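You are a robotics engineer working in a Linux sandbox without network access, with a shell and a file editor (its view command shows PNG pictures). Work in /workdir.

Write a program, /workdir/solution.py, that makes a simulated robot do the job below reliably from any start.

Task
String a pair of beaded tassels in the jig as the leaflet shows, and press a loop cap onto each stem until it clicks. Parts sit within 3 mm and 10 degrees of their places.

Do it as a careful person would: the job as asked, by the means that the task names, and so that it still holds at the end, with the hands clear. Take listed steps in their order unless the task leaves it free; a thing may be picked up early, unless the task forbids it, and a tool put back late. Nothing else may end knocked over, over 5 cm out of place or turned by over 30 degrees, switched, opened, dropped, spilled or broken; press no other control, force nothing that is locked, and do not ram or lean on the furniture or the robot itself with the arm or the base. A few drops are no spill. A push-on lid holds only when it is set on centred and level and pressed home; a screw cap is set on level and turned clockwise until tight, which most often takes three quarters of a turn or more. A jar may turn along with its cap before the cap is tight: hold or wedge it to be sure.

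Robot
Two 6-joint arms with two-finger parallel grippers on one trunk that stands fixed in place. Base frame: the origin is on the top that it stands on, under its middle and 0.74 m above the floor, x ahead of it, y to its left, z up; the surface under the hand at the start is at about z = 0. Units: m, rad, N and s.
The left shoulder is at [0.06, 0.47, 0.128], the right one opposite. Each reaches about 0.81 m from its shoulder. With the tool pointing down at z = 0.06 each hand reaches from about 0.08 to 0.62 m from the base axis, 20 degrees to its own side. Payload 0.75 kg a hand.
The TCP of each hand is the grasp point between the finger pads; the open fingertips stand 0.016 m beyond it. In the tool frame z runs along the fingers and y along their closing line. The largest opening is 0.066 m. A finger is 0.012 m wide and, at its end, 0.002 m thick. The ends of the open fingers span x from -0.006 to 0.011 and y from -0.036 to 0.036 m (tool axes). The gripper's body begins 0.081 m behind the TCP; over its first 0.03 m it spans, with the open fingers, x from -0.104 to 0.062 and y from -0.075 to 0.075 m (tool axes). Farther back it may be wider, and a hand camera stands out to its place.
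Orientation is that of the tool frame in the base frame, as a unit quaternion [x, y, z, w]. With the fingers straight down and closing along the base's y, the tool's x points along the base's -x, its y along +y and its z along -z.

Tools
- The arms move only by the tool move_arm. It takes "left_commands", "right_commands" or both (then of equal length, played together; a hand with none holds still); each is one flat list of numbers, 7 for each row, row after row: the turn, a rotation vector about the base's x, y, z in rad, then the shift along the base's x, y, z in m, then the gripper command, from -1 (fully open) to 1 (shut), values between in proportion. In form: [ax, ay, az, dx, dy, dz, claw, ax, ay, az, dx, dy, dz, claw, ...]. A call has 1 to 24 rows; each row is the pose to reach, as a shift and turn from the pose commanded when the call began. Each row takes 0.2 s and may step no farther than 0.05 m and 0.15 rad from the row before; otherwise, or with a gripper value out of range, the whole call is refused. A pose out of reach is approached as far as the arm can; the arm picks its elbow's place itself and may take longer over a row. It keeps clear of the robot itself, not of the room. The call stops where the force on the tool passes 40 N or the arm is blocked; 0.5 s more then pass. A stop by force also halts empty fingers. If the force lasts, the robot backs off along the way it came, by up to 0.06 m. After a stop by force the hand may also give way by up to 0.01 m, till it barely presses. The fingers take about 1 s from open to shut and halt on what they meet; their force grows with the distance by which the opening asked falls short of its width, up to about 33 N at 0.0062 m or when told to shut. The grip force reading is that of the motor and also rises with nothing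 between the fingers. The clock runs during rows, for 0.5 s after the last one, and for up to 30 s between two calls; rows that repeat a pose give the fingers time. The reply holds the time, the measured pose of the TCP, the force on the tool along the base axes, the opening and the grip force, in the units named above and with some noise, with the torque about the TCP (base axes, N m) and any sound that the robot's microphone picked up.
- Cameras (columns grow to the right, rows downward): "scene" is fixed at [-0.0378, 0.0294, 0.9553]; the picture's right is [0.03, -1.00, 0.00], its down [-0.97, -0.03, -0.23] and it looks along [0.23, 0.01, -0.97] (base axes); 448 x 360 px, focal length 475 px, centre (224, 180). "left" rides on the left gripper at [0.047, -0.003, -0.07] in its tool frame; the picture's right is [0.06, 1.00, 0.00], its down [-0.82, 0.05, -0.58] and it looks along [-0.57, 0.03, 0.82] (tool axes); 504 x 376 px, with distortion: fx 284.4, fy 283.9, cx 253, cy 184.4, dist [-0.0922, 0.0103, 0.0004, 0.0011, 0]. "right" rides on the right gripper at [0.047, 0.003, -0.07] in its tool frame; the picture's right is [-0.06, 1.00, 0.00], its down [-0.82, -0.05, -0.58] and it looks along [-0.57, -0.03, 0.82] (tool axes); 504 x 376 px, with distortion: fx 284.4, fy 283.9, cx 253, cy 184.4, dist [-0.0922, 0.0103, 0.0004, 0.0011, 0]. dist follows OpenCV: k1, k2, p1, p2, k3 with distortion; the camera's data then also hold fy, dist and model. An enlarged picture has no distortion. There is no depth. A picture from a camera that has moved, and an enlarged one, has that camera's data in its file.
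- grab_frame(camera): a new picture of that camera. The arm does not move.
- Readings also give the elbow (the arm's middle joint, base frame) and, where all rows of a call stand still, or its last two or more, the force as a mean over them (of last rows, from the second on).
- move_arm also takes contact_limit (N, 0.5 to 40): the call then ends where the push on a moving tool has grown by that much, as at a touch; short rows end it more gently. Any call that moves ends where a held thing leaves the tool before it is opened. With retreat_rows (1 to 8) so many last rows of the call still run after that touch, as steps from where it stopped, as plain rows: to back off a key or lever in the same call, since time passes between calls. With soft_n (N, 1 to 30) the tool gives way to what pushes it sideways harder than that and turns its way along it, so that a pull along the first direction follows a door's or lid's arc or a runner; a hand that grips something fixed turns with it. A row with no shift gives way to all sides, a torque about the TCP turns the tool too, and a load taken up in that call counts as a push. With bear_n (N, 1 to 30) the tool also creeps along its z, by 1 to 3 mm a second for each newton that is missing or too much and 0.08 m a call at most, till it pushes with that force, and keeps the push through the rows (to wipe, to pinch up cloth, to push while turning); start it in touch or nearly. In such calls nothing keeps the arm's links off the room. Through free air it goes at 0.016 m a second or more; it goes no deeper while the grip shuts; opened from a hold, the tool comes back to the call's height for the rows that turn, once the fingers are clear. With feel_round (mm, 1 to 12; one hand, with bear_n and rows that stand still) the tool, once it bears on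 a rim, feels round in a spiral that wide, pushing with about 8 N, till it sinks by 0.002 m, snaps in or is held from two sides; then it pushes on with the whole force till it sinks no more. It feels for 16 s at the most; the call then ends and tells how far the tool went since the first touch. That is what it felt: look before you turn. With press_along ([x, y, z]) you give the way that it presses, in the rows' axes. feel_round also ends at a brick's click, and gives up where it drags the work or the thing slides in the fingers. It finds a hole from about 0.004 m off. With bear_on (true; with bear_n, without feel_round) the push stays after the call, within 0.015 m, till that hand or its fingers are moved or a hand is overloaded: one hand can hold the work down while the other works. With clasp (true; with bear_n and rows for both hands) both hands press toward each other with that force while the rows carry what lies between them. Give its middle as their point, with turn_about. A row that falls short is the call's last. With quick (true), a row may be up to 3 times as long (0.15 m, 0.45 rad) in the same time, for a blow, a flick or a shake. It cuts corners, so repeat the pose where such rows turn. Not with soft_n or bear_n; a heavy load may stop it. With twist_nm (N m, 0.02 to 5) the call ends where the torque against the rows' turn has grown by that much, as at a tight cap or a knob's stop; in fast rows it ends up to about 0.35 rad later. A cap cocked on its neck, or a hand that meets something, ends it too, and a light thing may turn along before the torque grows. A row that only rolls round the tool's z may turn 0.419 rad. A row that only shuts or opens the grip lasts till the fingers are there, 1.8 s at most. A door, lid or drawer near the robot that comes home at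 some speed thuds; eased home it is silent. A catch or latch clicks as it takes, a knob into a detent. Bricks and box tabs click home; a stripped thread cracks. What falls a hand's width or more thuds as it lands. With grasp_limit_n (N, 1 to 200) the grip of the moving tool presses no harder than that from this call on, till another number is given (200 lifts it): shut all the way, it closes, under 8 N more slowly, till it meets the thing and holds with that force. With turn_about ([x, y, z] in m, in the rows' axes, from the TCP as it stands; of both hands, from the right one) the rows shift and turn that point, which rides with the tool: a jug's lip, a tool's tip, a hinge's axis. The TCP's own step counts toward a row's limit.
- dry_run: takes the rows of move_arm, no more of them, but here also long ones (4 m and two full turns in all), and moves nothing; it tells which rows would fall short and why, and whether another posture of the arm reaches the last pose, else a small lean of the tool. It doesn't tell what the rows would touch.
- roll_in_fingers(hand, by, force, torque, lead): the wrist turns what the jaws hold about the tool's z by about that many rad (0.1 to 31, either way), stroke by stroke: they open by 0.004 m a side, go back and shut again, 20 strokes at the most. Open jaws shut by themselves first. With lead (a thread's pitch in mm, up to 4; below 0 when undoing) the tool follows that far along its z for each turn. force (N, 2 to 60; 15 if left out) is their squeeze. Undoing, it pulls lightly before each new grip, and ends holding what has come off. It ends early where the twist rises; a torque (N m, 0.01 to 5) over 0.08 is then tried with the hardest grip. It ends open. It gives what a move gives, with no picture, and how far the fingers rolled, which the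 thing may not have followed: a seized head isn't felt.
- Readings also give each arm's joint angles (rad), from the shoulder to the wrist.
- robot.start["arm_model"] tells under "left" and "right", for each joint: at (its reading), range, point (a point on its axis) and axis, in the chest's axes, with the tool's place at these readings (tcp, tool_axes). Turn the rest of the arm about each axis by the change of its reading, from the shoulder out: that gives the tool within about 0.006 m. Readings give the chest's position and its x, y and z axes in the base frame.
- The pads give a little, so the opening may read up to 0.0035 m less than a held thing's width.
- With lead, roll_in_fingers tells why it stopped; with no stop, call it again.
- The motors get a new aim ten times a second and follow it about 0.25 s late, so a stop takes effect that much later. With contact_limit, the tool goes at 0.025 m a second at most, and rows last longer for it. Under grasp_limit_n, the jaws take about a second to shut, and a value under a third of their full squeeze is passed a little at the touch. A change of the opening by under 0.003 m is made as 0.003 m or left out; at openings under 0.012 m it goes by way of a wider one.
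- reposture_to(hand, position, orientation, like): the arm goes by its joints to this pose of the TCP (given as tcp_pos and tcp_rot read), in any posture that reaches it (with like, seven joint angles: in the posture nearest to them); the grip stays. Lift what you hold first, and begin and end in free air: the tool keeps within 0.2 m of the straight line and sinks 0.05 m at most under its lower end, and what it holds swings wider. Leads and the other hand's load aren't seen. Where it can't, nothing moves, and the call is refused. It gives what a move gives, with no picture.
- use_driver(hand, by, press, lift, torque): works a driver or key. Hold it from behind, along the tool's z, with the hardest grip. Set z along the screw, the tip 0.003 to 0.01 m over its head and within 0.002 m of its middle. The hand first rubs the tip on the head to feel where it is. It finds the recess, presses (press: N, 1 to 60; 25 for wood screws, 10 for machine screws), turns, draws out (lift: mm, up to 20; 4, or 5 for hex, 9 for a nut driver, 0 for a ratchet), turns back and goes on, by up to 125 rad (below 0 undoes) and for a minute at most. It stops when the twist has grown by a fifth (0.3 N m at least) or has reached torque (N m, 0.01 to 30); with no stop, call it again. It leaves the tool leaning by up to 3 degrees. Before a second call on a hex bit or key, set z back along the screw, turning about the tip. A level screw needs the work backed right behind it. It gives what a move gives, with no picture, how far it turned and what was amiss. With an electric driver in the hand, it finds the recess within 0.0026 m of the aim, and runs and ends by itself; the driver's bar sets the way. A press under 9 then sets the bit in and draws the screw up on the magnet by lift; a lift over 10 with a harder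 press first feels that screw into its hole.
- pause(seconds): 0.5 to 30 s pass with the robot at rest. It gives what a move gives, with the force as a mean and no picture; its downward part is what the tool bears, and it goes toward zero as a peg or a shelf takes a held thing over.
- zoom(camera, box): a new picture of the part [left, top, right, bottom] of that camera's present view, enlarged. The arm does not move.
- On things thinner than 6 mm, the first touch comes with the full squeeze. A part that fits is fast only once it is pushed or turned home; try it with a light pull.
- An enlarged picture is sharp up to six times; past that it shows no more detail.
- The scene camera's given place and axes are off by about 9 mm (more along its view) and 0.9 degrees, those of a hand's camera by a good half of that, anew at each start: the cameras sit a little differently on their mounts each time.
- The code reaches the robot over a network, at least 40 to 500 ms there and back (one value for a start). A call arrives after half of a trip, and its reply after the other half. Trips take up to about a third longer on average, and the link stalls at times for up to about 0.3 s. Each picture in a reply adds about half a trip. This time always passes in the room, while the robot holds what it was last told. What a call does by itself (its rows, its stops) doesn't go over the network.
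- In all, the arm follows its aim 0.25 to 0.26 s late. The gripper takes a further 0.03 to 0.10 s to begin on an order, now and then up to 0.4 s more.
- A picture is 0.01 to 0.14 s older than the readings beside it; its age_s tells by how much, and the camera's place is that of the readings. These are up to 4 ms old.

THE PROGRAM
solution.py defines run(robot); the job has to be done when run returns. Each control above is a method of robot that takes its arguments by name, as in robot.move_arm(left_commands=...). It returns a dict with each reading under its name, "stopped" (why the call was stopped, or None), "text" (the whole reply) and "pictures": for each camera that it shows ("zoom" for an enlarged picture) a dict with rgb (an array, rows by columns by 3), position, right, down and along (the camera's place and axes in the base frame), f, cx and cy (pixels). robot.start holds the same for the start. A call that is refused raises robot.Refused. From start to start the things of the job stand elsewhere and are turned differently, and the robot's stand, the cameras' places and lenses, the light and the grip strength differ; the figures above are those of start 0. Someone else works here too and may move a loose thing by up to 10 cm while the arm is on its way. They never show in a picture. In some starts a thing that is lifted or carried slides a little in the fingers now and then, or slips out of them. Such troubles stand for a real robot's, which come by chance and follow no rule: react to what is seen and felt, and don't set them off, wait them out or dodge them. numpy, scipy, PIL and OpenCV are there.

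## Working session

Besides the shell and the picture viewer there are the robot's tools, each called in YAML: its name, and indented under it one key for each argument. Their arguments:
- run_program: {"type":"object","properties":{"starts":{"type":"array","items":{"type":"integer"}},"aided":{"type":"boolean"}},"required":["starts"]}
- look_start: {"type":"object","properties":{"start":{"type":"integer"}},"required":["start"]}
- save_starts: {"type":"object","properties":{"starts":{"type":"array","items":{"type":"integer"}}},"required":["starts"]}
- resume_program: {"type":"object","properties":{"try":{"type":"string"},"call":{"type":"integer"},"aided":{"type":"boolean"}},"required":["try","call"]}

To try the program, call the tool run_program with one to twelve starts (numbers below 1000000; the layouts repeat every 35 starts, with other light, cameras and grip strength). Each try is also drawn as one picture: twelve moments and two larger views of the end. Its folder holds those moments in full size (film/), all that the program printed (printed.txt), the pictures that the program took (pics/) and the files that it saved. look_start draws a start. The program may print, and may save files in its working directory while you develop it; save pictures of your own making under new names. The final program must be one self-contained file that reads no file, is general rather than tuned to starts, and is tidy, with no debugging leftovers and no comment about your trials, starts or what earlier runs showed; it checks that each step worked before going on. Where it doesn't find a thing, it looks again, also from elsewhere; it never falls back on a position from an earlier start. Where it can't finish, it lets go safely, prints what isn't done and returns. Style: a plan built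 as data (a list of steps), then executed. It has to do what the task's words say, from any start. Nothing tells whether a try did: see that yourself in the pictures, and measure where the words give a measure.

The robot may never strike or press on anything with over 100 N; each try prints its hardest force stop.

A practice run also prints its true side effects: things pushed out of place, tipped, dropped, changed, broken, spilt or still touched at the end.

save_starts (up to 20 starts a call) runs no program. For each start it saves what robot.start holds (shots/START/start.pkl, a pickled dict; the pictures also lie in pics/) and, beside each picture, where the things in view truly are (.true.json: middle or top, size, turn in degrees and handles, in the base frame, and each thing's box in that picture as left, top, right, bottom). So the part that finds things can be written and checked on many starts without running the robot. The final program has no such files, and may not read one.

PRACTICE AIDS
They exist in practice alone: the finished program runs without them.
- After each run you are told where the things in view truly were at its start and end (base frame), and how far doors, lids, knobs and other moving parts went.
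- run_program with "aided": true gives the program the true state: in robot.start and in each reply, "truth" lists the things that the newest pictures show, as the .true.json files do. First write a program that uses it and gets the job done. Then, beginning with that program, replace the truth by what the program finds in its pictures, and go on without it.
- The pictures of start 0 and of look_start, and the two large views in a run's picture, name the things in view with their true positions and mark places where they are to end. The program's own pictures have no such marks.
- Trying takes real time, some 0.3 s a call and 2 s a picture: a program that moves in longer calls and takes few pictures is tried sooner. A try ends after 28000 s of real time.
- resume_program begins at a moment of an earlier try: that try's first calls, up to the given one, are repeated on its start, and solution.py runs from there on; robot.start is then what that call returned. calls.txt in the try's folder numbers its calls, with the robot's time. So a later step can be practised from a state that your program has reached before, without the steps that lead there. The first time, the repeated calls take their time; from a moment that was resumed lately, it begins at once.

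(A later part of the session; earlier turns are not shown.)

```bash
cd /workdir && cat src/g_look.py src/h_skills.py
```

```text
# ---------------------------------------------------------------- going about and looking closely

# The least share of a shape's edges that shows a thing: beyond doubt, where it is sought, where it was just put.
CLEAR, SEEN, GLIMPSED = 0.52, 0.36, 0.22


def go(room, arm, goal, pace=1.0):
    """Takes an arm to a pose by a clear way; after a halt, by another."""
    def attempt():
        arm.follow(room.obstacles(arm).route(arm.q, arm.kinematics.posture(*goal), arm.spheres()), pace)

    try:
        attempt()
    except Halt:
        attempt()


def is_parked(arm):
    return norm(arm.pose().position - mirrored(arm, PARKED).position) < 0.04


def park(room, arm):
    if not is_parked(arm):
        go(room, arm, mirrored(arm, PARKED))


def travel(room, arm, goal, pace=1.0):
    """Takes an arm to a pose, once the other arm is out of the way."""
    for other in room.arms:
        if other is not arm:
            park(room, other)
    go(room, arm, goal, pace)


def take_stock(room):
    for arm in room.arms:
        park(room, arm)
        arm.jaws = WIDEST
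    room.update(survey(room.arms, room.surveys))


def whole(kind):
    return LOOPED_CAP if kind.shape is CAP else kind.shape


def examine(room, arm, part):
    """Looks at a part from where the arm is; tells whether it is there."""
    place = part.pose.position
    view = arm.look() if part.kind.shape is TASSEL else arm.zoom(place, 24 * MM)
    part.views = part.views[-2:] + [view]
    if not part.known:
        part.weigh({kind: fit_resting(kind, part.views, room.ground(place), 300) for kind in part.fits})
    shape, patches = whole(part.kind), [patch(view, part.pose.position, part.kind.span + 7 * MM)]
    guesses = search(shape, patches, [part.pose.axes], [4 * MM, 4 * MM, 0], 1)
    found = best_fit(shape, guesses, patches, leeway=([3 * MM, 3 * MM, 0.7 * MM], 2 * DEG))
    DEV('examine', shape, found, view, Pose(place, part.pose.axes), part, colour_at(view, arm.grey, found.position, shape.radius))  # dev
    if found.score < SEEN or colour_at(view, arm.grey, found.position, shape.radius) != part.kind.colour:
        return False
    stands = angle_between(found.axes[:, 2], UP) < 7 * DEG
    if stands:
        found = found._replace(axes=swing(found.axes[:, 2], UP) @ found.axes)
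    apart = max(angle_between(other.position - place, view.position - place) for other in part.views)
    if part.known or stands or apart > 20 * DEG:
        part.known, part.surety = True, 1.0
        part.weigh({part.kind: found})
    return True


def leading_end(kind, pose):
    return pose.position - pose.axes[:, 2] * kind.foot


def examine_load(arm):
    """Measures how the part lies in the fingers."""
    kind, held = arm.load
    if is_hidden(kind, held):
        return
    radius = 36 * MM if kind.shape is TASSEL else kind.span + 6 * MM
    view = arm.zoom(within(arm.pose(), held).position, radius).in_tool()
    patches = [patch(view, held.position, radius + 4 * MM, held=kind.shape is not TASSEL)]
    options = {"leeway": ([2 * MM, 0.5 * MM, MM], 4 * DEG), "pivot": kind.hold}
    if kind.shape is TASSEL:
        options["leeway"] = [1.5 * MM, 0.3 * MM, MM], [0.7 * DEG, 3 * DEG, DEG]
        guesses = [Pose(held.position + X * shift + (held.axes - axes)[:, 2] * kind.hold, axes)
                   for shift in (-2 * MM, 2 * MM) for axes in about(1, np.arange(-14, 15, 2) * DEG) @ held.axes]
    else:
        guesses = search(kind.shape, patches, held.axes @ directions(120, 0.3), [5 * MM, MM, 3 * MM], 3)
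    found, other = fit(whole(kind), held, patches, **options), fit_part(kind, guesses, patches, **options)
    if other.evidence > found.evidence + 2 + min(angle_between(other.axes[:, 2], held.axes[:, 2]) / (5 * DEG), 3):
        found = other
    DEV('held', whole(kind), found, view, held)  # dev
    shows = found.score > (SEEN + GLIMPSED) / 2
    if kind.shape is TASSEL:
        shows = colour_at(view, arm.grey, found.position + found.axes[:, 2] * 25 * MM, 16 * MM) == kind.colour
    if not shows:
        raise Trouble(f"the {kind.name} does not lie in the fingers as it should")
    arm.load = kind, Pose(*found[:2])


def find_upright(arm, shape, place, reach, colour=None, least=SEEN):
    """Looks for an upright shape near a place whose height is about known; gives the fit or None."""
    view = arm.zoom(place, min(shape.extent, shape.radius + 6 * MM) + reach + 4 * MM)
    patches = [patch(view, place, shape.extent + reach + 5 * MM)]
    level_view = angle_between(view.position - place, UP) > 50 * DEG
    turns, cells = (np.arange(0, 180, 15) * DEG, 1) if shape is LOOPED_CAP else ([0], 3)
    middles = (np.arange(cells) * 2 + 1 - cells) * reach / cells
    guesses = [search(shape, patches, [about(2, turned)], [reach / cells, reach / cells, 3 * MM * level_view], 1, [x, y, 0])[0]
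               for turned, x, y in grid(turns, middles, middles)]
    found = best_fit(shape, guesses, patches, widths=(0.6, 0.4, 0.3, 0.25, 0.25),
                     leeway=([3 * MM, 3 * MM, (0.3 + level_view) * MM], np.multiply([1.5, 1.5, 10], DEG)))
    DEV('target', shape, found, view, Pose(place, np.eye(3)), None, colour_at(view, arm.grey, found.position, shape.radius))  # dev
    if found.score > least and colour in (None, colour_at(view, arm.grey, found.position, shape.radius)):
        return found
    return None


def locate(room, arm, hover, shape, place):
    """Carries the load round a target till two sights of it cross; gives that point."""
    sights, lines = [stem.socket + UP * 30 * MM - place for stem in room.stems if stem.strung], []
    for least in (CLEAR, CLEAR, CLEAR, SEEN, SEEN, SEEN):
        travel(room, arm, lookout(arm, room.obstacles(arm), hover, place, shape.radius + 7 * MM, sights))
        found, camera = find_upright(arm, shape, place, 7 * MM, least=least), arm.sight(arm.q).position
        sights.append(place - camera)
        if found:
            ray = unit(found.position - camera)
            lines.append(np.c_[np.eye(3), found.position] - np.outer(ray, np.r_[ray, ray @ found.position]))
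            for other in lines[:-1]:
                rows = np.vstack([other, lines[-1], 0.2 * np.r_[UP, place[2]]])
                point, misfit = np.linalg.lstsq(rows[:, :3], rows[:, 3], rcond=None)[:2]
                DEV('crossing', point * 1e3, np.sqrt(misfit) * 1e3)  # dev
                if misfit[0] < MM ** 2:
                    return point
    room.stale = True
    raise Trouble("the stem or its socket is not to be seen")


def find_topmost(room, arm, stem, least=SEEN):
    """Looks, from several sides if need be, for a stem's last part in its place; gives the fit or None."""
    kind, shunned = stem.strung[-1], None
    shape, place, colour = whole(kind), stem.top(), kind.colour
    if kind.shape is TASSEL:
        shape, place, colour, least = rod(12 * MM), stem.tip, None, SEEN
    for attempt in range(3):
        if attempt or not arm.sight(arm.q).shows(place + shape.radius * heading(np.arange(6))).all():
            travel(room, arm, viewpoint(arm, room.obstacles(arm), place, shunned))
        found = find_upright(arm, shape, place, 5 * MM, colour, least)
        if found:
            return found
        shunned = arm.sight(arm.q).position
    return None


# ---------------------------------------------------------------- picking up and putting down

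GRIP_FORCE, PRISING_FORCE = 28, 26
BETWEEN_ARMS = 0.2 * X
Pick = namedtuple("Pick", "arm grasp direct cost")


def choose_pick(room, stem, part, detours):
    """The best way to take a part: by either arm, perhaps brushing other beads, perhaps only to set it down anew."""
    beads = [other for other in room.parts if other.kind.shape is not TASSEL]
    looker = next((arm for arm in room.arms if part.views and part.views[-1].kinematics is arm.kinematics), stem.arm)
    ways = [(4 * (arm is not looker) + 20 * brushing + 14 * (1 + detours) * (not direct), arm, brushing, direct)
            for arm in room.arms for brushing in (False, True) for direct in (True, False)]
    best = Pick(looker, None, False, np.inf)
    for penalty, arm, brushing, direct in sorted(ways, key=lambda way: way[0])[:None if part.known else 2]:
        if best.cost < penalty + 5:
            break
        costs = np.zeros(len(PITCHES))
        if direct:
            costs = pitch_costs(room.obstacles(arm, [stem, part]), part.kind, stem.stations(part.kind))
        near = arm.pose().axes if part.views and arm is looker else None
        grasp = best_grasp(room.obstacles(arm, [part] + beads * brushing), part, costs, near)
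        if grasp and grasp.cost + penalty < best.cost:
            best = Pick(arm, grasp, direct, grasp.cost + penalty)
    DEV('pick', part, best)  # dev
    return best


def is_above(arm, grasp):
    here = arm.pose()
    off = arm.miss(shifted(grasp.tool, grasp.way), PAD_SPOTS[1])
    return norm(off[:2]) < 10 * MM and abs(off[2]) < 15 * MM and norm(turn_of(here.axes @ grasp.tool.axes.T)) < 20 * DEG


def descend(arm, tool, way):
    """Brings the open fingers to a pose along a way, and exactly so at its end."""
    arm.settle(shifted(tool, way - 13 * MM * unit(way)), PAD_SPOTS[1], [2 * MM, 2 * MM, 5 * MM], tries=2)
    sag = arm.sag
    arm.settle(tool, PAD_SPOTS[1], [1.5 * MM, 1.5 * MM, MM], 0.15, 3)
    if arm.support > TOUCH:
        arm.sag = sag
        arm.lift(MM, 0.15)


def prise(arm, twist):
    """Rolls the held bead off a pin, bearing on it so that the board stays down."""
    here, foot, depth = arm.pose(), leading_end(arm.load[0], within(arm.pose(), arm.load[1])), 6 * MM
    for share in np.r_[0, np.linspace(0, 1, 8)]:
        arm.glide(shifted(rolled(here, foot, share * twist), -UP * depth), 0.3)
        depth = min(depth + 0.25 * MM * (PRISING_FORCE - arm.support), 18 * MM)


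def grip(room, arm, part, grasp):
    """Takes a part from above it and lifts it; tells whether the jaws found it."""
    kind, arm.jaws = part.kind, grasp.jaws
    descend(arm, grasp.tool, grasp.way)
    DEV('grasp', arm, grasp)  # dev
    arm.set_jaws(0, grasp_limit_n=GRIP_FORCE)
    DEV('shut', arm)  # dev
    if max(kind.width - 4 * MM, 0.6 * MM) < arm.opening < kind.width + 1.5 * MM:
        room.parts.remove(part)
        arm.load = kind, within(inverse(arm.pose()), Pose(part.pose.position, part.pose.axes))
        if arm.load[1].axes[:, 2] @ grasp.held.axes[:, 2] < 0:
            arm.load = kind, Pose(arm.load[1].position, arm.load[1].axes @ about(0, np.pi))
        if part.prising().any():
            prise(arm, part.prising())
    else:
        arm.set_jaws(grasp.jaws)
        part.views, part.known, part.failures = [], False, part.failures + 1
    arm.lift(norm(grasp.way), 0.4)
    return arm.load is not None


def put_down(room, arm, near):
    """Sets the load on a free spot of the table."""
    goal = resting_place(arm, room.obstacles(arm), near)
    travel(room, arm, shifted(goal, UP * APPROACH))
    descend(arm, goal, UP * APPROACH)
    kind, held = arm.load
    room.parts.append(Part({kind: Fit(*within(arm.pose(), held), 1, 1, None)}, 1.0))
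    arm.load = None
    arm.set_jaws(max(kind.width + 10 * MM, 16 * MM))
    arm.lift(APPROACH)
    DEV('put down', kind.name, room.parts[-1].pose.position * 1e3)  # dev


def empty_hands(room):
    for arm in room.arms:
        if arm.is_holding():
            put_down(room, arm, arm.pose().position)
        arm.load = None


def fetch(room, stem, kind):
    """Gets a part of a kind into a hand that can string it, and returns that arm."""
    empty_hands(room)
    detours = 0
    for _ in range(24):
        part = room.likeliest(kind, stem.arm)
        if room.stale or part is None:
            if room.fruitless >= len(SURVEY_VARIANTS):
                break
            take_stock(room)
            continue
        part.assume(kind)
        arm, grasp, direct, _ = choose_pick(room, stem, part, detours)
        if part.known and grasp is None:
            part.views, part.known, part.failures = [], False, part.failures + 3
        elif part.known and is_above(arm, grasp):
            if grip(room, arm, part, grasp):
                if direct:
                    room.fruitless = 0
                    return arm
                examine_load(arm)
                put_down(room, arm, BETWEEN_ARMS)
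                detours += 1
        else:
            if grasp and (part.known or not part.views):
                arm.jaws, goal = grasp.jaws, shifted(grasp.tool, grasp.way)
            else:
                arm = arm if part.views else min(room.arms, key=lambda arm: -arm.side * part.pose.position[1])
                shunned = part.views[-1].position if part.views else None
                goal = viewpoint(arm, room.obstacles(arm), part.pose.position, shunned)
            travel(room, arm, goal)
            if not examine(room, arm, part):
                room.parts.remove(part)
                room.blanks.append(part.pose.position)
                room.stale = part.surety > 0.7 and part.failures < 3
    raise Trouble(f"no {kind.name} could be found and taken")


# ---------------------------------------------------------------- stringing

# How far each try at threading aims aside, in the tool's axes.
NUDGES = np.array([0 * X, 0 * X, -X, X, -Y, Y]) * 0.8 * MM


def upright(arm, place):
    """The tool's pose, nearest to the present one, that has the held part upright at a place."""
    held, tool = arm.load[1], arm.pose().axes
    tool = swing(tool @ held.axes[:, 2], UP) @ tool
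    return Pose(place - tool @ held.position, tool)


def load_stations(arm, stem):
    return stem.stations(arm.load[0], max(6 * MM, overhang(*arm.load) + 3 * MM))


def bring(room, arm, stem):
    """Carries the load near its target, and measures both."""
    examine_load(arm)
    kind, held = arm.load
    places = load_stations(arm, stem)
    tools = within(Pose(places[0], about(2, YAWS)), inverse(held))
    costs = deliveries(room.obstacles(arm, [stem]), kind, pick_row(held, None), places)[0]
    costs += 0.15 * np.sum(np.square(arm.kinematics.posture(*tools) - arm.q), 1)
    hover = cheapest(tools, costs, f"no way to string the {kind.name} as it is held")
    if kind.shape is TASSEL:
        stem.place(np.r_[locate(room, arm, hover, SOCKET, stem.socket)[:2], JIG_SIZE[2]])
    else:
        stem.tip = locate(room, arm, hover, rod(min(stem.bare() - 2 * MM, 12 * MM)), stem.tip)


def is_astray(arm, place, lag):
    """Tells whether the load is seen tilted, or its leading end beside or above the place where it should be."""
    examine_load(arm)
    kind, pose = arm.load[0], within(arm.pose(), arm.load[1])
    off = leading_end(kind, pose) - place
    aside = norm(off[:2]) > (6 if kind.shape is TASSEL else 4) * MM
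    return aside or off[2] > lag or angle_between(pose.axes[:, 2], UP) > 14 * DEG


def thread(room, arm, stem, nudge):
    """Lowers the load over the stem, or into the socket; if it meets a rim instead, lifts it again and says no."""
    travel(room, arm, upright(arm, load_stations(arm, stem)[0] + UP * 7 * MM), 0.5)
    examine_load(arm)
    above, below = load_stations(arm, stem)
    hover, end = upright(arm, above + arm.pose().axes @ nudge * [1, 1, 0]), leading_end(*arm.load)
    arm.settle(hover, end, [0.7 * MM, 0.7 * MM, 1.8 * MM], 0.15, 6)
    DEV('hover', arm, hover, end)  # dev
    first = HOVER + 9 * MM
    depths = np.unique(np.clip([0, 24 * MM, np.inf], first, max(above[2] - below[2], first)))
    for depth in depths:
        goal, lag = shifted(hover, -UP * depth), (5.3 if depth == first else 8) * MM
        halt = arm.glide(goal, 0.1)
        DEV('down', arm, goal, end)  # dev
        arm.check_load()
        blocked = halt or arm.miss(goal, end)[2] > lag
        if blocked or depth in depths[[0, -1]] and is_astray(arm, goal.position + goal.axes @ end, lag):
            arm.follow(arm.line(shifted(hover, UP * 14 * MM)), 0.3)
            return False
    return True


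def withdraw(arm, stem, opening):
    """Opens the fingers and lifts them clear of a stem."""
    arm.load = None
    arm.set_jaws(opening)
    arm.lift(max(stem.tip[2] + 30 * MM - arm.pose().position[2], 30 * MM), 0.6)


def string(room, stem, kind):
    """Puts a tassel into its socket or a part onto its stem, and sees it in its place."""
    arm = fetch(room, stem, kind)
    for nudge in NUDGES:
        bring(room, arm, stem)
        if thread(room, arm, stem, nudge):
            withdraw(arm, stem, max(kind.width + 10 * MM, 16 * MM))
            if not confirm(room, arm, stem, kind, GLIMPSED):
                raise Trouble(f"the {kind.name} does not show in its place")
            return
    raise Trouble(f"the {kind.name} does not go on")


def confirm(room, arm, stem, kind, least):
    """Counts a part as strung unless it is not to be seen in its place."""
    stem.strung.append(kind)
    found = None
    try:
        found = find_topmost(room, arm, stem, least)
        DEV('done', arm, stem)  # dev
    finally:
        placed = found is not None or kind.shape is CAP and room.has_clicked(stem)
        if not placed:
            stem.strung.pop()
            room.stale = True
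    return placed
```

```bash
cd /workdir && cat src/i_cap.py src/j_job.py src/c_fit.py && cat tmp/tflat.py
```

```text
# ---------------------------------------------------------------- the loop caps

# Where the middle of a cap's top lies when the fingertips, shut on its loop, bear on it.
TIP_SPOT = np.array([4, 0, 15.7]) * MM
LOOP_JAWS, LOOP_TOLERANCE = 18 * MM, 4 * DEG
PRESS_FORCES = (8, 14, 19, 23, 26)


def loop_error(room, cap):
    """By how much a cap has to turn for its loop to run along the jig."""
    loop, wanted = cap.axes[:, 0], room.lengthwise()
    return (np.arctan2(np.cross(loop, wanted)[2], loop @ wanted) + np.pi / 2) % np.pi - np.pi / 2


def on_loop(cap, yaw, pitch):
    """The tool's pose with the fingertips on a cap's top."""
    axes = tool_axes(yaw, pitch)
    return Pose(cap.position + UP * KINDS["loop cap"].foot - axes @ TIP_SPOT, axes)


def choose_stroke(room, stem, cap, active):
    """An arm, a yaw to take the loop at, a yaw to turn it to, and a pitch; the turn is as complete as can be."""
    error, options = loop_error(room, cap), []
    first = np.arctan2(cap.axes[1, 0], cap.axes[0, 0])
    start, extra, share, pitch = grid([first, first + np.pi], [0, -np.pi * np.sign(error)], [1, 0.5], np.arange(-30, 31, 10) * DEG).T
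    end = start + (error + extra) * share
    for arm in room.arms:
        stations = [shifted(on_loop(cap, start, pitch), UP * APPROACH)]
        stations += [on_loop(cap, yaw, pitch) for yaw in np.linspace(start, end, 6)]
        costs = pose_costs(room.obstacles(arm, [stem]), stations, LOOP_JAWS, 2 * MM)
        costs += (pitch / (12 * DEG)) ** 2 + np.abs(end - start) + 30 * (share < 1) + 3 * (arm is not active)
        options.append((costs.min(), arm, *np.c_[start, end, pitch][costs.argmin()]))
    cost, *stroke = min(options, key=lambda option: option[0])
    if not np.isfinite(cost):
        raise Trouble("there is no way to the loop")
    return stroke


def press(room, arm, stem, goal):
    """Bears down on a cap ever harder till it clicks, and eases off."""
    for force in PRESS_FORCES:
        if room.has_clicked(stem) or arm.push(goal, TIP_SPOT, -UP * force):
            break
        DEV('down', arm, goal, TIP_SPOT)  # dev
    arm.glide(goal, 0.3)


def fasten(room, stem, kind):
    """Takes a cap by its loop, turns the loop along the jig and presses the cap home."""
    for _ in range(4):
        if stem.strung[-1] is not kind:
            string(room, stem, kind)
        arm = next((arm for arm in room.arms if not is_parked(arm)), stem.arm)
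        cap = find_topmost(room, arm, stem)
        if cap is None:
            if not room.has_clicked(stem):
                stem.strung.pop()
                room.stale = True
            raise Trouble("the loop cap does not show on its stem")
        if room.has_clicked(stem) and abs(loop_error(room, cap)) < LOOP_TOLERANCE:
            return
        arm, start, end, pitch = choose_stroke(room, stem, cap, arm)
        arm.jaws = LOOP_JAWS
        travel(room, arm, shifted(on_loop(cap, start, pitch), UP * APPROACH))
        cap = find_upright(arm, LOOPED_CAP, cap.position, 4 * MM) or cap
        descend(arm, shifted(on_loop(cap, start, pitch), UP * 2.5 * MM), UP * APPROACH)
        arm.set_jaws(0, grasp_limit_n=GRIP_FORCE)
        DEV('shut', arm)  # dev
        if arm.opening < 4 * MM:
            yaws = np.linspace(start, end, 2 + int(abs(end - start) / 0.15))
            arm.follow(list(arm.kinematics.posture(*on_loop(cap, yaws, pitch + 0 * yaws))), 0.5)
            DEV('hover', arm, on_loop(cap, end, pitch), TIP_SPOT)  # dev
            if not room.has_clicked(stem):
                press(room, arm, stem, on_loop(cap, end, pitch))
        withdraw(arm, stem, LOOP_JAWS)
    raise Trouble("the loop does not run along the jig" if room.has_clicked(stem) else "the loop cap did not click")


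# ---------------------------------------------------------------- the job

Step = namedtuple("Step", "action kind stem words")
STRINGING = ["tassel", "bell cap", "silk ball", "stone spacer", "drum bead", "stone spacer", "pearl"]
# Each step of the leaflet is done on both stems before the next; the arm that ends one begins the next.
PLAN = [Step(string, KINDS[name], stem, f"set the {name} in place")
        for n, name in enumerate(STRINGING) for stem in ((1, 0) if n % 2 else (0, 1))]
PLAN += [Step(action, KINDS["loop cap"], stem, words) for stem in (1, 0)
         for action, words in ((string, "set the loop cap on"), (fasten, "turn the loop and press the cap home"))]


def get_bearings(arms):
    """Surveys the table, calibrates the arms on what they saw, and maps the room."""
    models, views = [arm.kinematics for arm in arms], []
    for variant in range(len(SURVEY_VARIANTS)):
        try:
            views += survey(arms, variant)
            features, agreeing = calibrate(models, views)
            DEV('cal', agreeing)  # dev
            if min(agreeing) < 100:
                raise Trouble("too little shows in several pictures at once")
            motion = level(models, views)
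            return Room(arms, views, features @ turn(motion[:3]).T + motion[3:])
        except MISHAPS as trouble:
            print(f"Looking again: {trouble}.")
    raise Trouble("the table could not be made out")


def recover(room, stem, kind):
    """Frees the hands after a mishap; tells whether the part has got to its place all the same."""
    placed = False
    for arm in room.arms:
        if is_parked(arm):
            continue
        arm.set_jaws(arm.jaws)
        at_stem = norm((arm.pose().position - stem.tip)[:2]) < 25 * MM
        rise = stem.tip[2] + (30 * MM if at_stem else 0) - arm.pose().position[2]
        if arm.is_holding():
            arm.lift(max(rise, APPROACH), 0.3)
            put_down(room, arm, arm.pose().position)
            continue
        lost, arm.load = arm.load is not None, None
        arm.set_jaws(max(arm.opening, 18 * MM, (kind.width + 10 * MM) * at_stem))
        arm.lift(max(rise, APPROACH))
        placed = lost and at_stem and confirm(room, arm, stem, kind, SEEN)
        room.stale |= lost and not placed
    return placed


def carry_out(room, step):
    """Does a step, with some more tries after mishaps; tells whether it is done."""
    stem = room.stems[step.stem]
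    for _ in range(7):
        try:
            step.action(room, stem, step.kind)
            return True
        except MISHAPS as trouble:
            print(f"Trouble on the {stem.arm.hand} stem: {trouble}.")
            DEV('TROUBLE', trouble)  # dev
        for _ in range(3):
            with contextlib.suppress(*MISHAPS):
                if recover(room, stem, step.kind):
                    return True
                break
    return False


def execute(room, plan):
    """Does the steps in their order, leaving a stem alone once one of its steps has failed; gives those not done."""
    undone = []
    for step in plan:
        DEV('STEP', room, step)  # dev
        if any(failed.stem == step.stem for failed in undone) or not carry_out(room, step):
            undone.append(step)
    with contextlib.suppress(*MISHAPS):
        empty_hands(room)
    for arm in room.arms:
        with contextlib.suppress(*MISHAPS):
            park(room, arm)
    return undone


def run(robot):
    try:
        room = get_bearings([Arm(robot, hand) for hand in HANDS])
    except Trouble as trouble:
        print(f"Nothing is done: {trouble}.")
        return
    undone = execute(room, PLAN)
    for step in undone:
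        print(f"Not done on the {HANDS[step.stem]} stem: {step.words}.")
    if not undone:
        print("Both tassels are strung and both caps have clicked.")


# ---------------------------------------------------------------- fitting shapes to pictures

Pose = namedtuple("Pose", "position axes")
# score: the share of a shape's edges that were found; evidence: how many more than chance would give.
Fit = namedtuple("Fit", "position axes score evidence doubt")
CHANCE = 0.25


def circle(radius, z=0.0, lean=0.0, least=-2.0, count=16, x=0.0):
    """A rim, in mm, that shows where the camera's direction meets its leaning normal by least."""
    out = heading(np.arange(count) * 2 * np.pi / count)
    return np.c_[(out * radius + [x, 0, z]) * MM, np.cross(UP, out),
                 UP * np.cos(lean * DEG) + out * np.sin(lean * DEG), np.full(count, least), np.zeros(count)]


def upturned(edges):
    return edges * ([1, -1, -1] * 3 + [1, 1])


def revolved(profile):
    """Points of a convex body turned from a profile of radii and heights in mm."""
    return np.vstack([circle(radius, z, count=36)[:, :3] for radius, z in profile])


def arc(radius, height, first, last, middle=0.0):
    angles = np.linspace(first, last, 2 + int((last - first) / 11)) * DEG
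    return list(zip(radius * np.cos(angles), middle + height * np.sin(angles)))


class Shape:
    """Convex bodies, which show by their outlines, and edges.

    An edge's row holds a point, the tangent, a normal, how much that must face the camera,
    and the radius of the wire whose side it is."""

    def __init__(self, bodies, edges=(), spacing=1.2 * MM):
        self.bodies, self.edges, self.spacing = bodies, np.vstack([np.zeros((0, 11)), *edges]), spacing
        self.points = np.vstack([*bodies, self.edges[:, :3]])
        self.extent, self.radius = norm(self.points).max(), norm(self.points[:, :2]).max()

    def outline(self, pose, view):
        """Points on the edges that a view shows, and their normals in its picture."""
        edges = self.edges
        points = pose.position + edges[:, :3] @ pose.axes.T
        rays, tangents = unit(view.position - points), edges[:, 3:6] @ pose.axes.T
        points = points + unit(np.cross(tangents, rays)) * edges[:, 10:]
        shown = np.sum(rays * (edges[:, 6:9] @ pose.axes.T), 1) > edges[:, 9]
        points, tangents = [points[shown]], [tangents[shown]]
        for body in self.bodies:
            body = pose.position + body @ pose.axes.T
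            hull = cv2.convexHull(view.pixels(body).astype(np.float32), returnPoints=False)[:, 0]
            loop = body[np.r_[hull, hull[0]]]
            steps = np.diff(loop, axis=0)
            way = np.r_[0, np.cumsum(norm(np.cross(steps, unit(loop[1:] - view.position))))]
            marks = np.arange(self.spacing / 2, way[-1], self.spacing)
            points.append(np.stack([np.interp(marks, way, column) for column in loop.T], 1))
            tangents.append(steps[np.searchsorted(way, marks) - 1])
        points, tangents = np.vstack(points), np.vstack(tangents)
        flat = np.einsum("nij,nj->ni", view.shift_rates(points), tangents)
        return points, unit(flat[:, ::-1] * [1, -1])


def patch(view, point, radius, held=False):
    """The surroundings of a point as a view of their own, with a field of their edges.

    The field holds the cosine and sine of twice each edge's direction, times its strength."""
    own, along = copy.copy(view), unit(point - view.position)
    distance, right = norm(point - view.position), unit(np.cross(view.axes[:, 1], along))
    sharpness = view.f / view.depth(point)
    own.scale = min(1.6 * sharpness, 6 / MM, 200 / radius)
    size = 2 * int(radius * own.scale) + 1
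    own.axes, own.f = np.c_[right, np.cross(along, right), along], own.scale * distance
    own.centre, own.point, own.held = np.full(2, size // 2, float), point, held
    warp = view.lens() @ view.axes.T @ own.axes @ np.linalg.inv(own.lens())
    flags = cv2.INTER_CUBIC | cv2.WARP_INVERSE_MAP
    smooth = cv2.GaussianBlur(view.rgb, (0, 0), max(0.3, 0.4 * sharpness / own.scale))
    own.rgb = cv2.warpPerspective(smooth, warp, (size, size), flags=flags, borderMode=cv2.BORDER_REPLICATE)
    free = np.ones(view.rgb.shape[:2], np.uint8) if held else view.free(0.7 * MM)
    own.open = cv2.warpPerspective(free, warp, (size, size), flags=cv2.WARP_INVERSE_MAP)
    channels = np.float32([[0.33, 0.34, 0.33], [1, -1, 0], [0.5, 0.5, -1]])
    tones = cv2.GaussianBlur(cv2.transform(np.log(own.rgb + np.float32(25)), channels), (0, 0), 1.0)
    dx, dy = (cv2.Sobel(tones, cv2.CV_32F, *order, scale=1 / 8) for order in ((1, 0), (0, 1)))
    twice = np.dstack([(dx * dx - dy * dy).sum(2), 2 * (dx * dy).sum(2)])
    strength, angle = np.sqrt(norm(twice)), np.arctan2(twice[..., 1], twice[..., 0]) / 2
    here = np.indices((size, size))[::-1].transpose(1, 2, 0)
    step = np.dstack([np.cos(angle), np.sin(angle)])
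    crest = (strength >= sample(strength, here + step)) & (strength >= sample(strength, here - step))
    weight = crest * own.open * strength ** 2 / (strength ** 2 + 0.014 ** 2) * np.abs(step).max(2)
    own.field = (unit(twice) * weight[..., None]).astype(np.float32)
    return own


def nearest_edges(view, pixels, normals, width):
    """For each pixel: how far along its normal a like edge lies, and how surely there is one."""
    offsets = np.linspace(-2.5, 2.5, 2 * int(2.5 * width + 2) + 1) * width
    found = sample(view.field, pixels[:, None] + offsets[:, None] * normals[:, None])
    twice = np.c_[normals[:, 0] ** 2 - normals[:, 1] ** 2, 2 * normals[:, 0] * normals[:, 1]]
    likeness = np.maximum(np.einsum("nki,ni->nk", found, twice), 0) ** 3 / (np.sum(found ** 2, -1) + 1e-6)
    likeness *= np.exp(-0.5 * (offsets / width) ** 2) * (offsets[1] - offsets[0])
    total = likeness.sum(1)
    return likeness @ offsets / (total + 1e-6), np.minimum(total, 1)


def fit(shape, guess, patches, widths=(1.2, 0.8, 0.6, 0.4, 0.3, 0.25, 0.25), leeway=(4 * MM, 20 * DEG), pivot=0.0):
    """Draws a shape onto the edges in the patches, looking for them within each width (mm) in turn.

    leeway tells how far the guess may be off, in shift at the height of the pivot and in turn."""
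    position, axes = guess[:2]
    spread = np.r_[np.broadcast_to(leeway[0], 3), np.broadcast_to(leeway[1], 3), [0.3 * MM] * 2 * len(patches)]
    slips = np.zeros((len(patches), 2))
    for width in widths:
        strayed = np.r_[position - guess.position, turn_of(axes @ guess.axes.T), slips.ravel()]
        strayed[:3] += (axes[:, 2] - guess.axes[:, 2]) * pivot
        prior = np.eye(len(spread))
        prior[:3, 3:6] = np.cross(np.eye(3), axes[:, 2] * pivot).T
        rows, values, found, sought = [prior / spread[:, None]], [-strayed / spread], 0, 1e-6
        for n, view in enumerate(patches):
            points, normals = shape.outline(Pose(position, axes), view)
            pixels = view.pixels(points) + slips[n] * view.scale
            reach = max(width * MM * view.scale, 1.0)
            offsets, surety = nearest_edges(view, pixels, normals, reach)
            rates = np.einsum("ni,nij->nj", normals, view.shift_rates(points))
            row = np.zeros((len(points), len(spread)))
            row[:, :6] = np.c_[rates, np.cross(points - position, rates)]
            row[:, 6 + 2 * n:8 + 2 * n] = normals * view.scale
            weight = np.sqrt(surety) / reach
            rows.append(row * weight[:, None])
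            values.append(1.2 * offsets * weight)
            found += surety.sum()
            sought += np.maximum(sample(view.open, pixels[None]), 0.3).sum()
        rows = np.vstack(rows)
        doubt = np.linalg.inv(rows.T @ rows)
        step = doubt @ (rows.T @ np.concatenate(values))
        position, axes, slips = position + step[:3], turn(step[3:6]) @ axes, slips + step[6:].reshape(-1, 2)
    return Fit(position, axes, found / sought, found - CHANCE * sought, np.sqrt(np.diag(doubt)[:6]))


def search(shape, patches, orientations, leeway, keep=5, offsets=0.0):
    """The likeliest poses near the point that the patches surround, each orientation with its offset from it."""
    centres = patches[0].point + np.broadcast_to(offsets, (len(orientations), 3))
    shifts = grid(*[np.linspace(-reach, reach, 1 + 2 * min(10, int(reach / (0.6 * MM)))) for reach in leeway])
    scores = np.zeros((len(orientations), len(shifts)))
    for view in patches:
        shrink = min(1.0, 2.5 / MM / view.scale, 50 / (shape.extent * view.scale))
        field = cv2.resize(cv2.GaussianBlur(view.field, (0, 0), 1.2 / shrink), None, fx=shrink, fy=shrink)
        half = int(1.3 * shape.extent * view.scale * shrink) + 2
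        field = cv2.copyMakeBorder(field, half, half, half, half, cv2.BORDER_CONSTANT)
        for row, centre, axes in zip(scores, centres, orientations):
            points, normals = shape.outline(Pose(centre, axes), view)
            spots = np.clip(np.round((view.pixels(points) - view.pixels(centre)) * shrink), -half, half)
            template = np.zeros((2 * half + 1, 2 * half + 1, 2), np.float32)
            np.add.at(template, tuple((half + spots.astype(int)).T[::-1]),
                      np.c_[normals[:, 0] ** 2 - normals[:, 1] ** 2, 2 * normals[:, 0] * normals[:, 1]])
            places = ((view.pixels(centre + shifts) + 0.5) * shrink - 0.5)[None]
            matches = sample(cv2.matchTemplate(field, template, cv2.TM_CCORR), places)[0]
            row += matches / shrink / np.sqrt(len(points))
    poses = []
    for i in np.argsort(-scores.max(1)):
        if len(poses) < keep and all(orientations[i][:, 2] @ pose.axes[:, 2] < 0.95 for pose in poses):
            poses.append(Pose(centres[i] + shifts[scores[i].argmax()], orientations[i]))
    return poses


def best_fit(shape, guesses, patches, **options):
    return max((fit(shape, guess, patches, **options) for guess in guesses), key=lambda found: found.evidence)


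def directions(count, lowest=-1.0):
    """Orientations whose z axes spread evenly from straight up down to a height of lowest."""
    z = np.linspace(1, lowest, count)
    return swing(UP, heading(np.arange(count) * 2.39996) * np.sqrt(1 - z ** 2)[:, None] + UP * z[:, None])
from vw import *
import glob,os
np.set_printoptions(precision=2,suppress=True,linewidth=200)
if not os.path.exists('tmp/balls.pkl'):
    D=[]
    for d in sorted(glob.glob('runs/02[0-3]_*')):
        last=None
        if not os.path.exists(d+'/views.pkl'): continue
        for n,tag,nm,f,v,g,T,off in read_views(d[5:]):
            if nm!='silk ball' or f.score<.4: continue
            if tag=='examine':
                t=[t for t in T if norm((np.array(t['centre'])+off-f.position)[:2])<.009 and 'silk' in t['name']]
                last=t[0]['tilt'] if len(t)==1 else None
                D.append((d[5:],n,tag,last,tuple(f),v))
    pickle.dump(D,open('tmp/balls.pkl','wb'))
D=pickle.load(open('tmp/balls.pkl','rb'))
inv=[x for x in D if x[3] is not None and x[3]>170]; up=[x for x in D if x[3] is not None and x[3]<10]
print(len(inv),len(up),len(D))

def polar(x):
    f=Fit(*x[4]); v=x[5]
    R=np.arange(3.4,9.01,.1)*MM; out=heading(np.arange(192)*2*np.pi/192)
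    pts=f.position+(out[:,None]*R[:,None]+UP*11.3*MM)@f.axes.T
    return np.log(sample(v.rgb.astype(np.float32).mean(2),v.pixels(pts))+25).reshape(16,12,-1).mean(1),R
def stat(x):
    I,R=polar(x); I=ndimage.uniform_filter1d(I,3,axis=1); d=3
    st=np.abs(I[:,4*d:-2*d]-I[:,2*d:-4*d]-(I[:,6*d:]-I[:,:-6*d])/3); r=R[3*d:-3*d]
    return np.median(st,0)*1e3,r*1e3
np.set_printoptions(precision=0)
for x in inv: print(stat(x)[0])
print(stat(inv[0])[1]*10)
U=np.array([stat(x)[0] for x in up]); print(np.median(U,0)); print(U.max(0))
def s1(x):
    m,r=stat(x); return m[(r>5.75)&(r<6.55)].max()
print(np.array([s1(x) for x in inv]),np.sort([s1(x) for x in up]))
```

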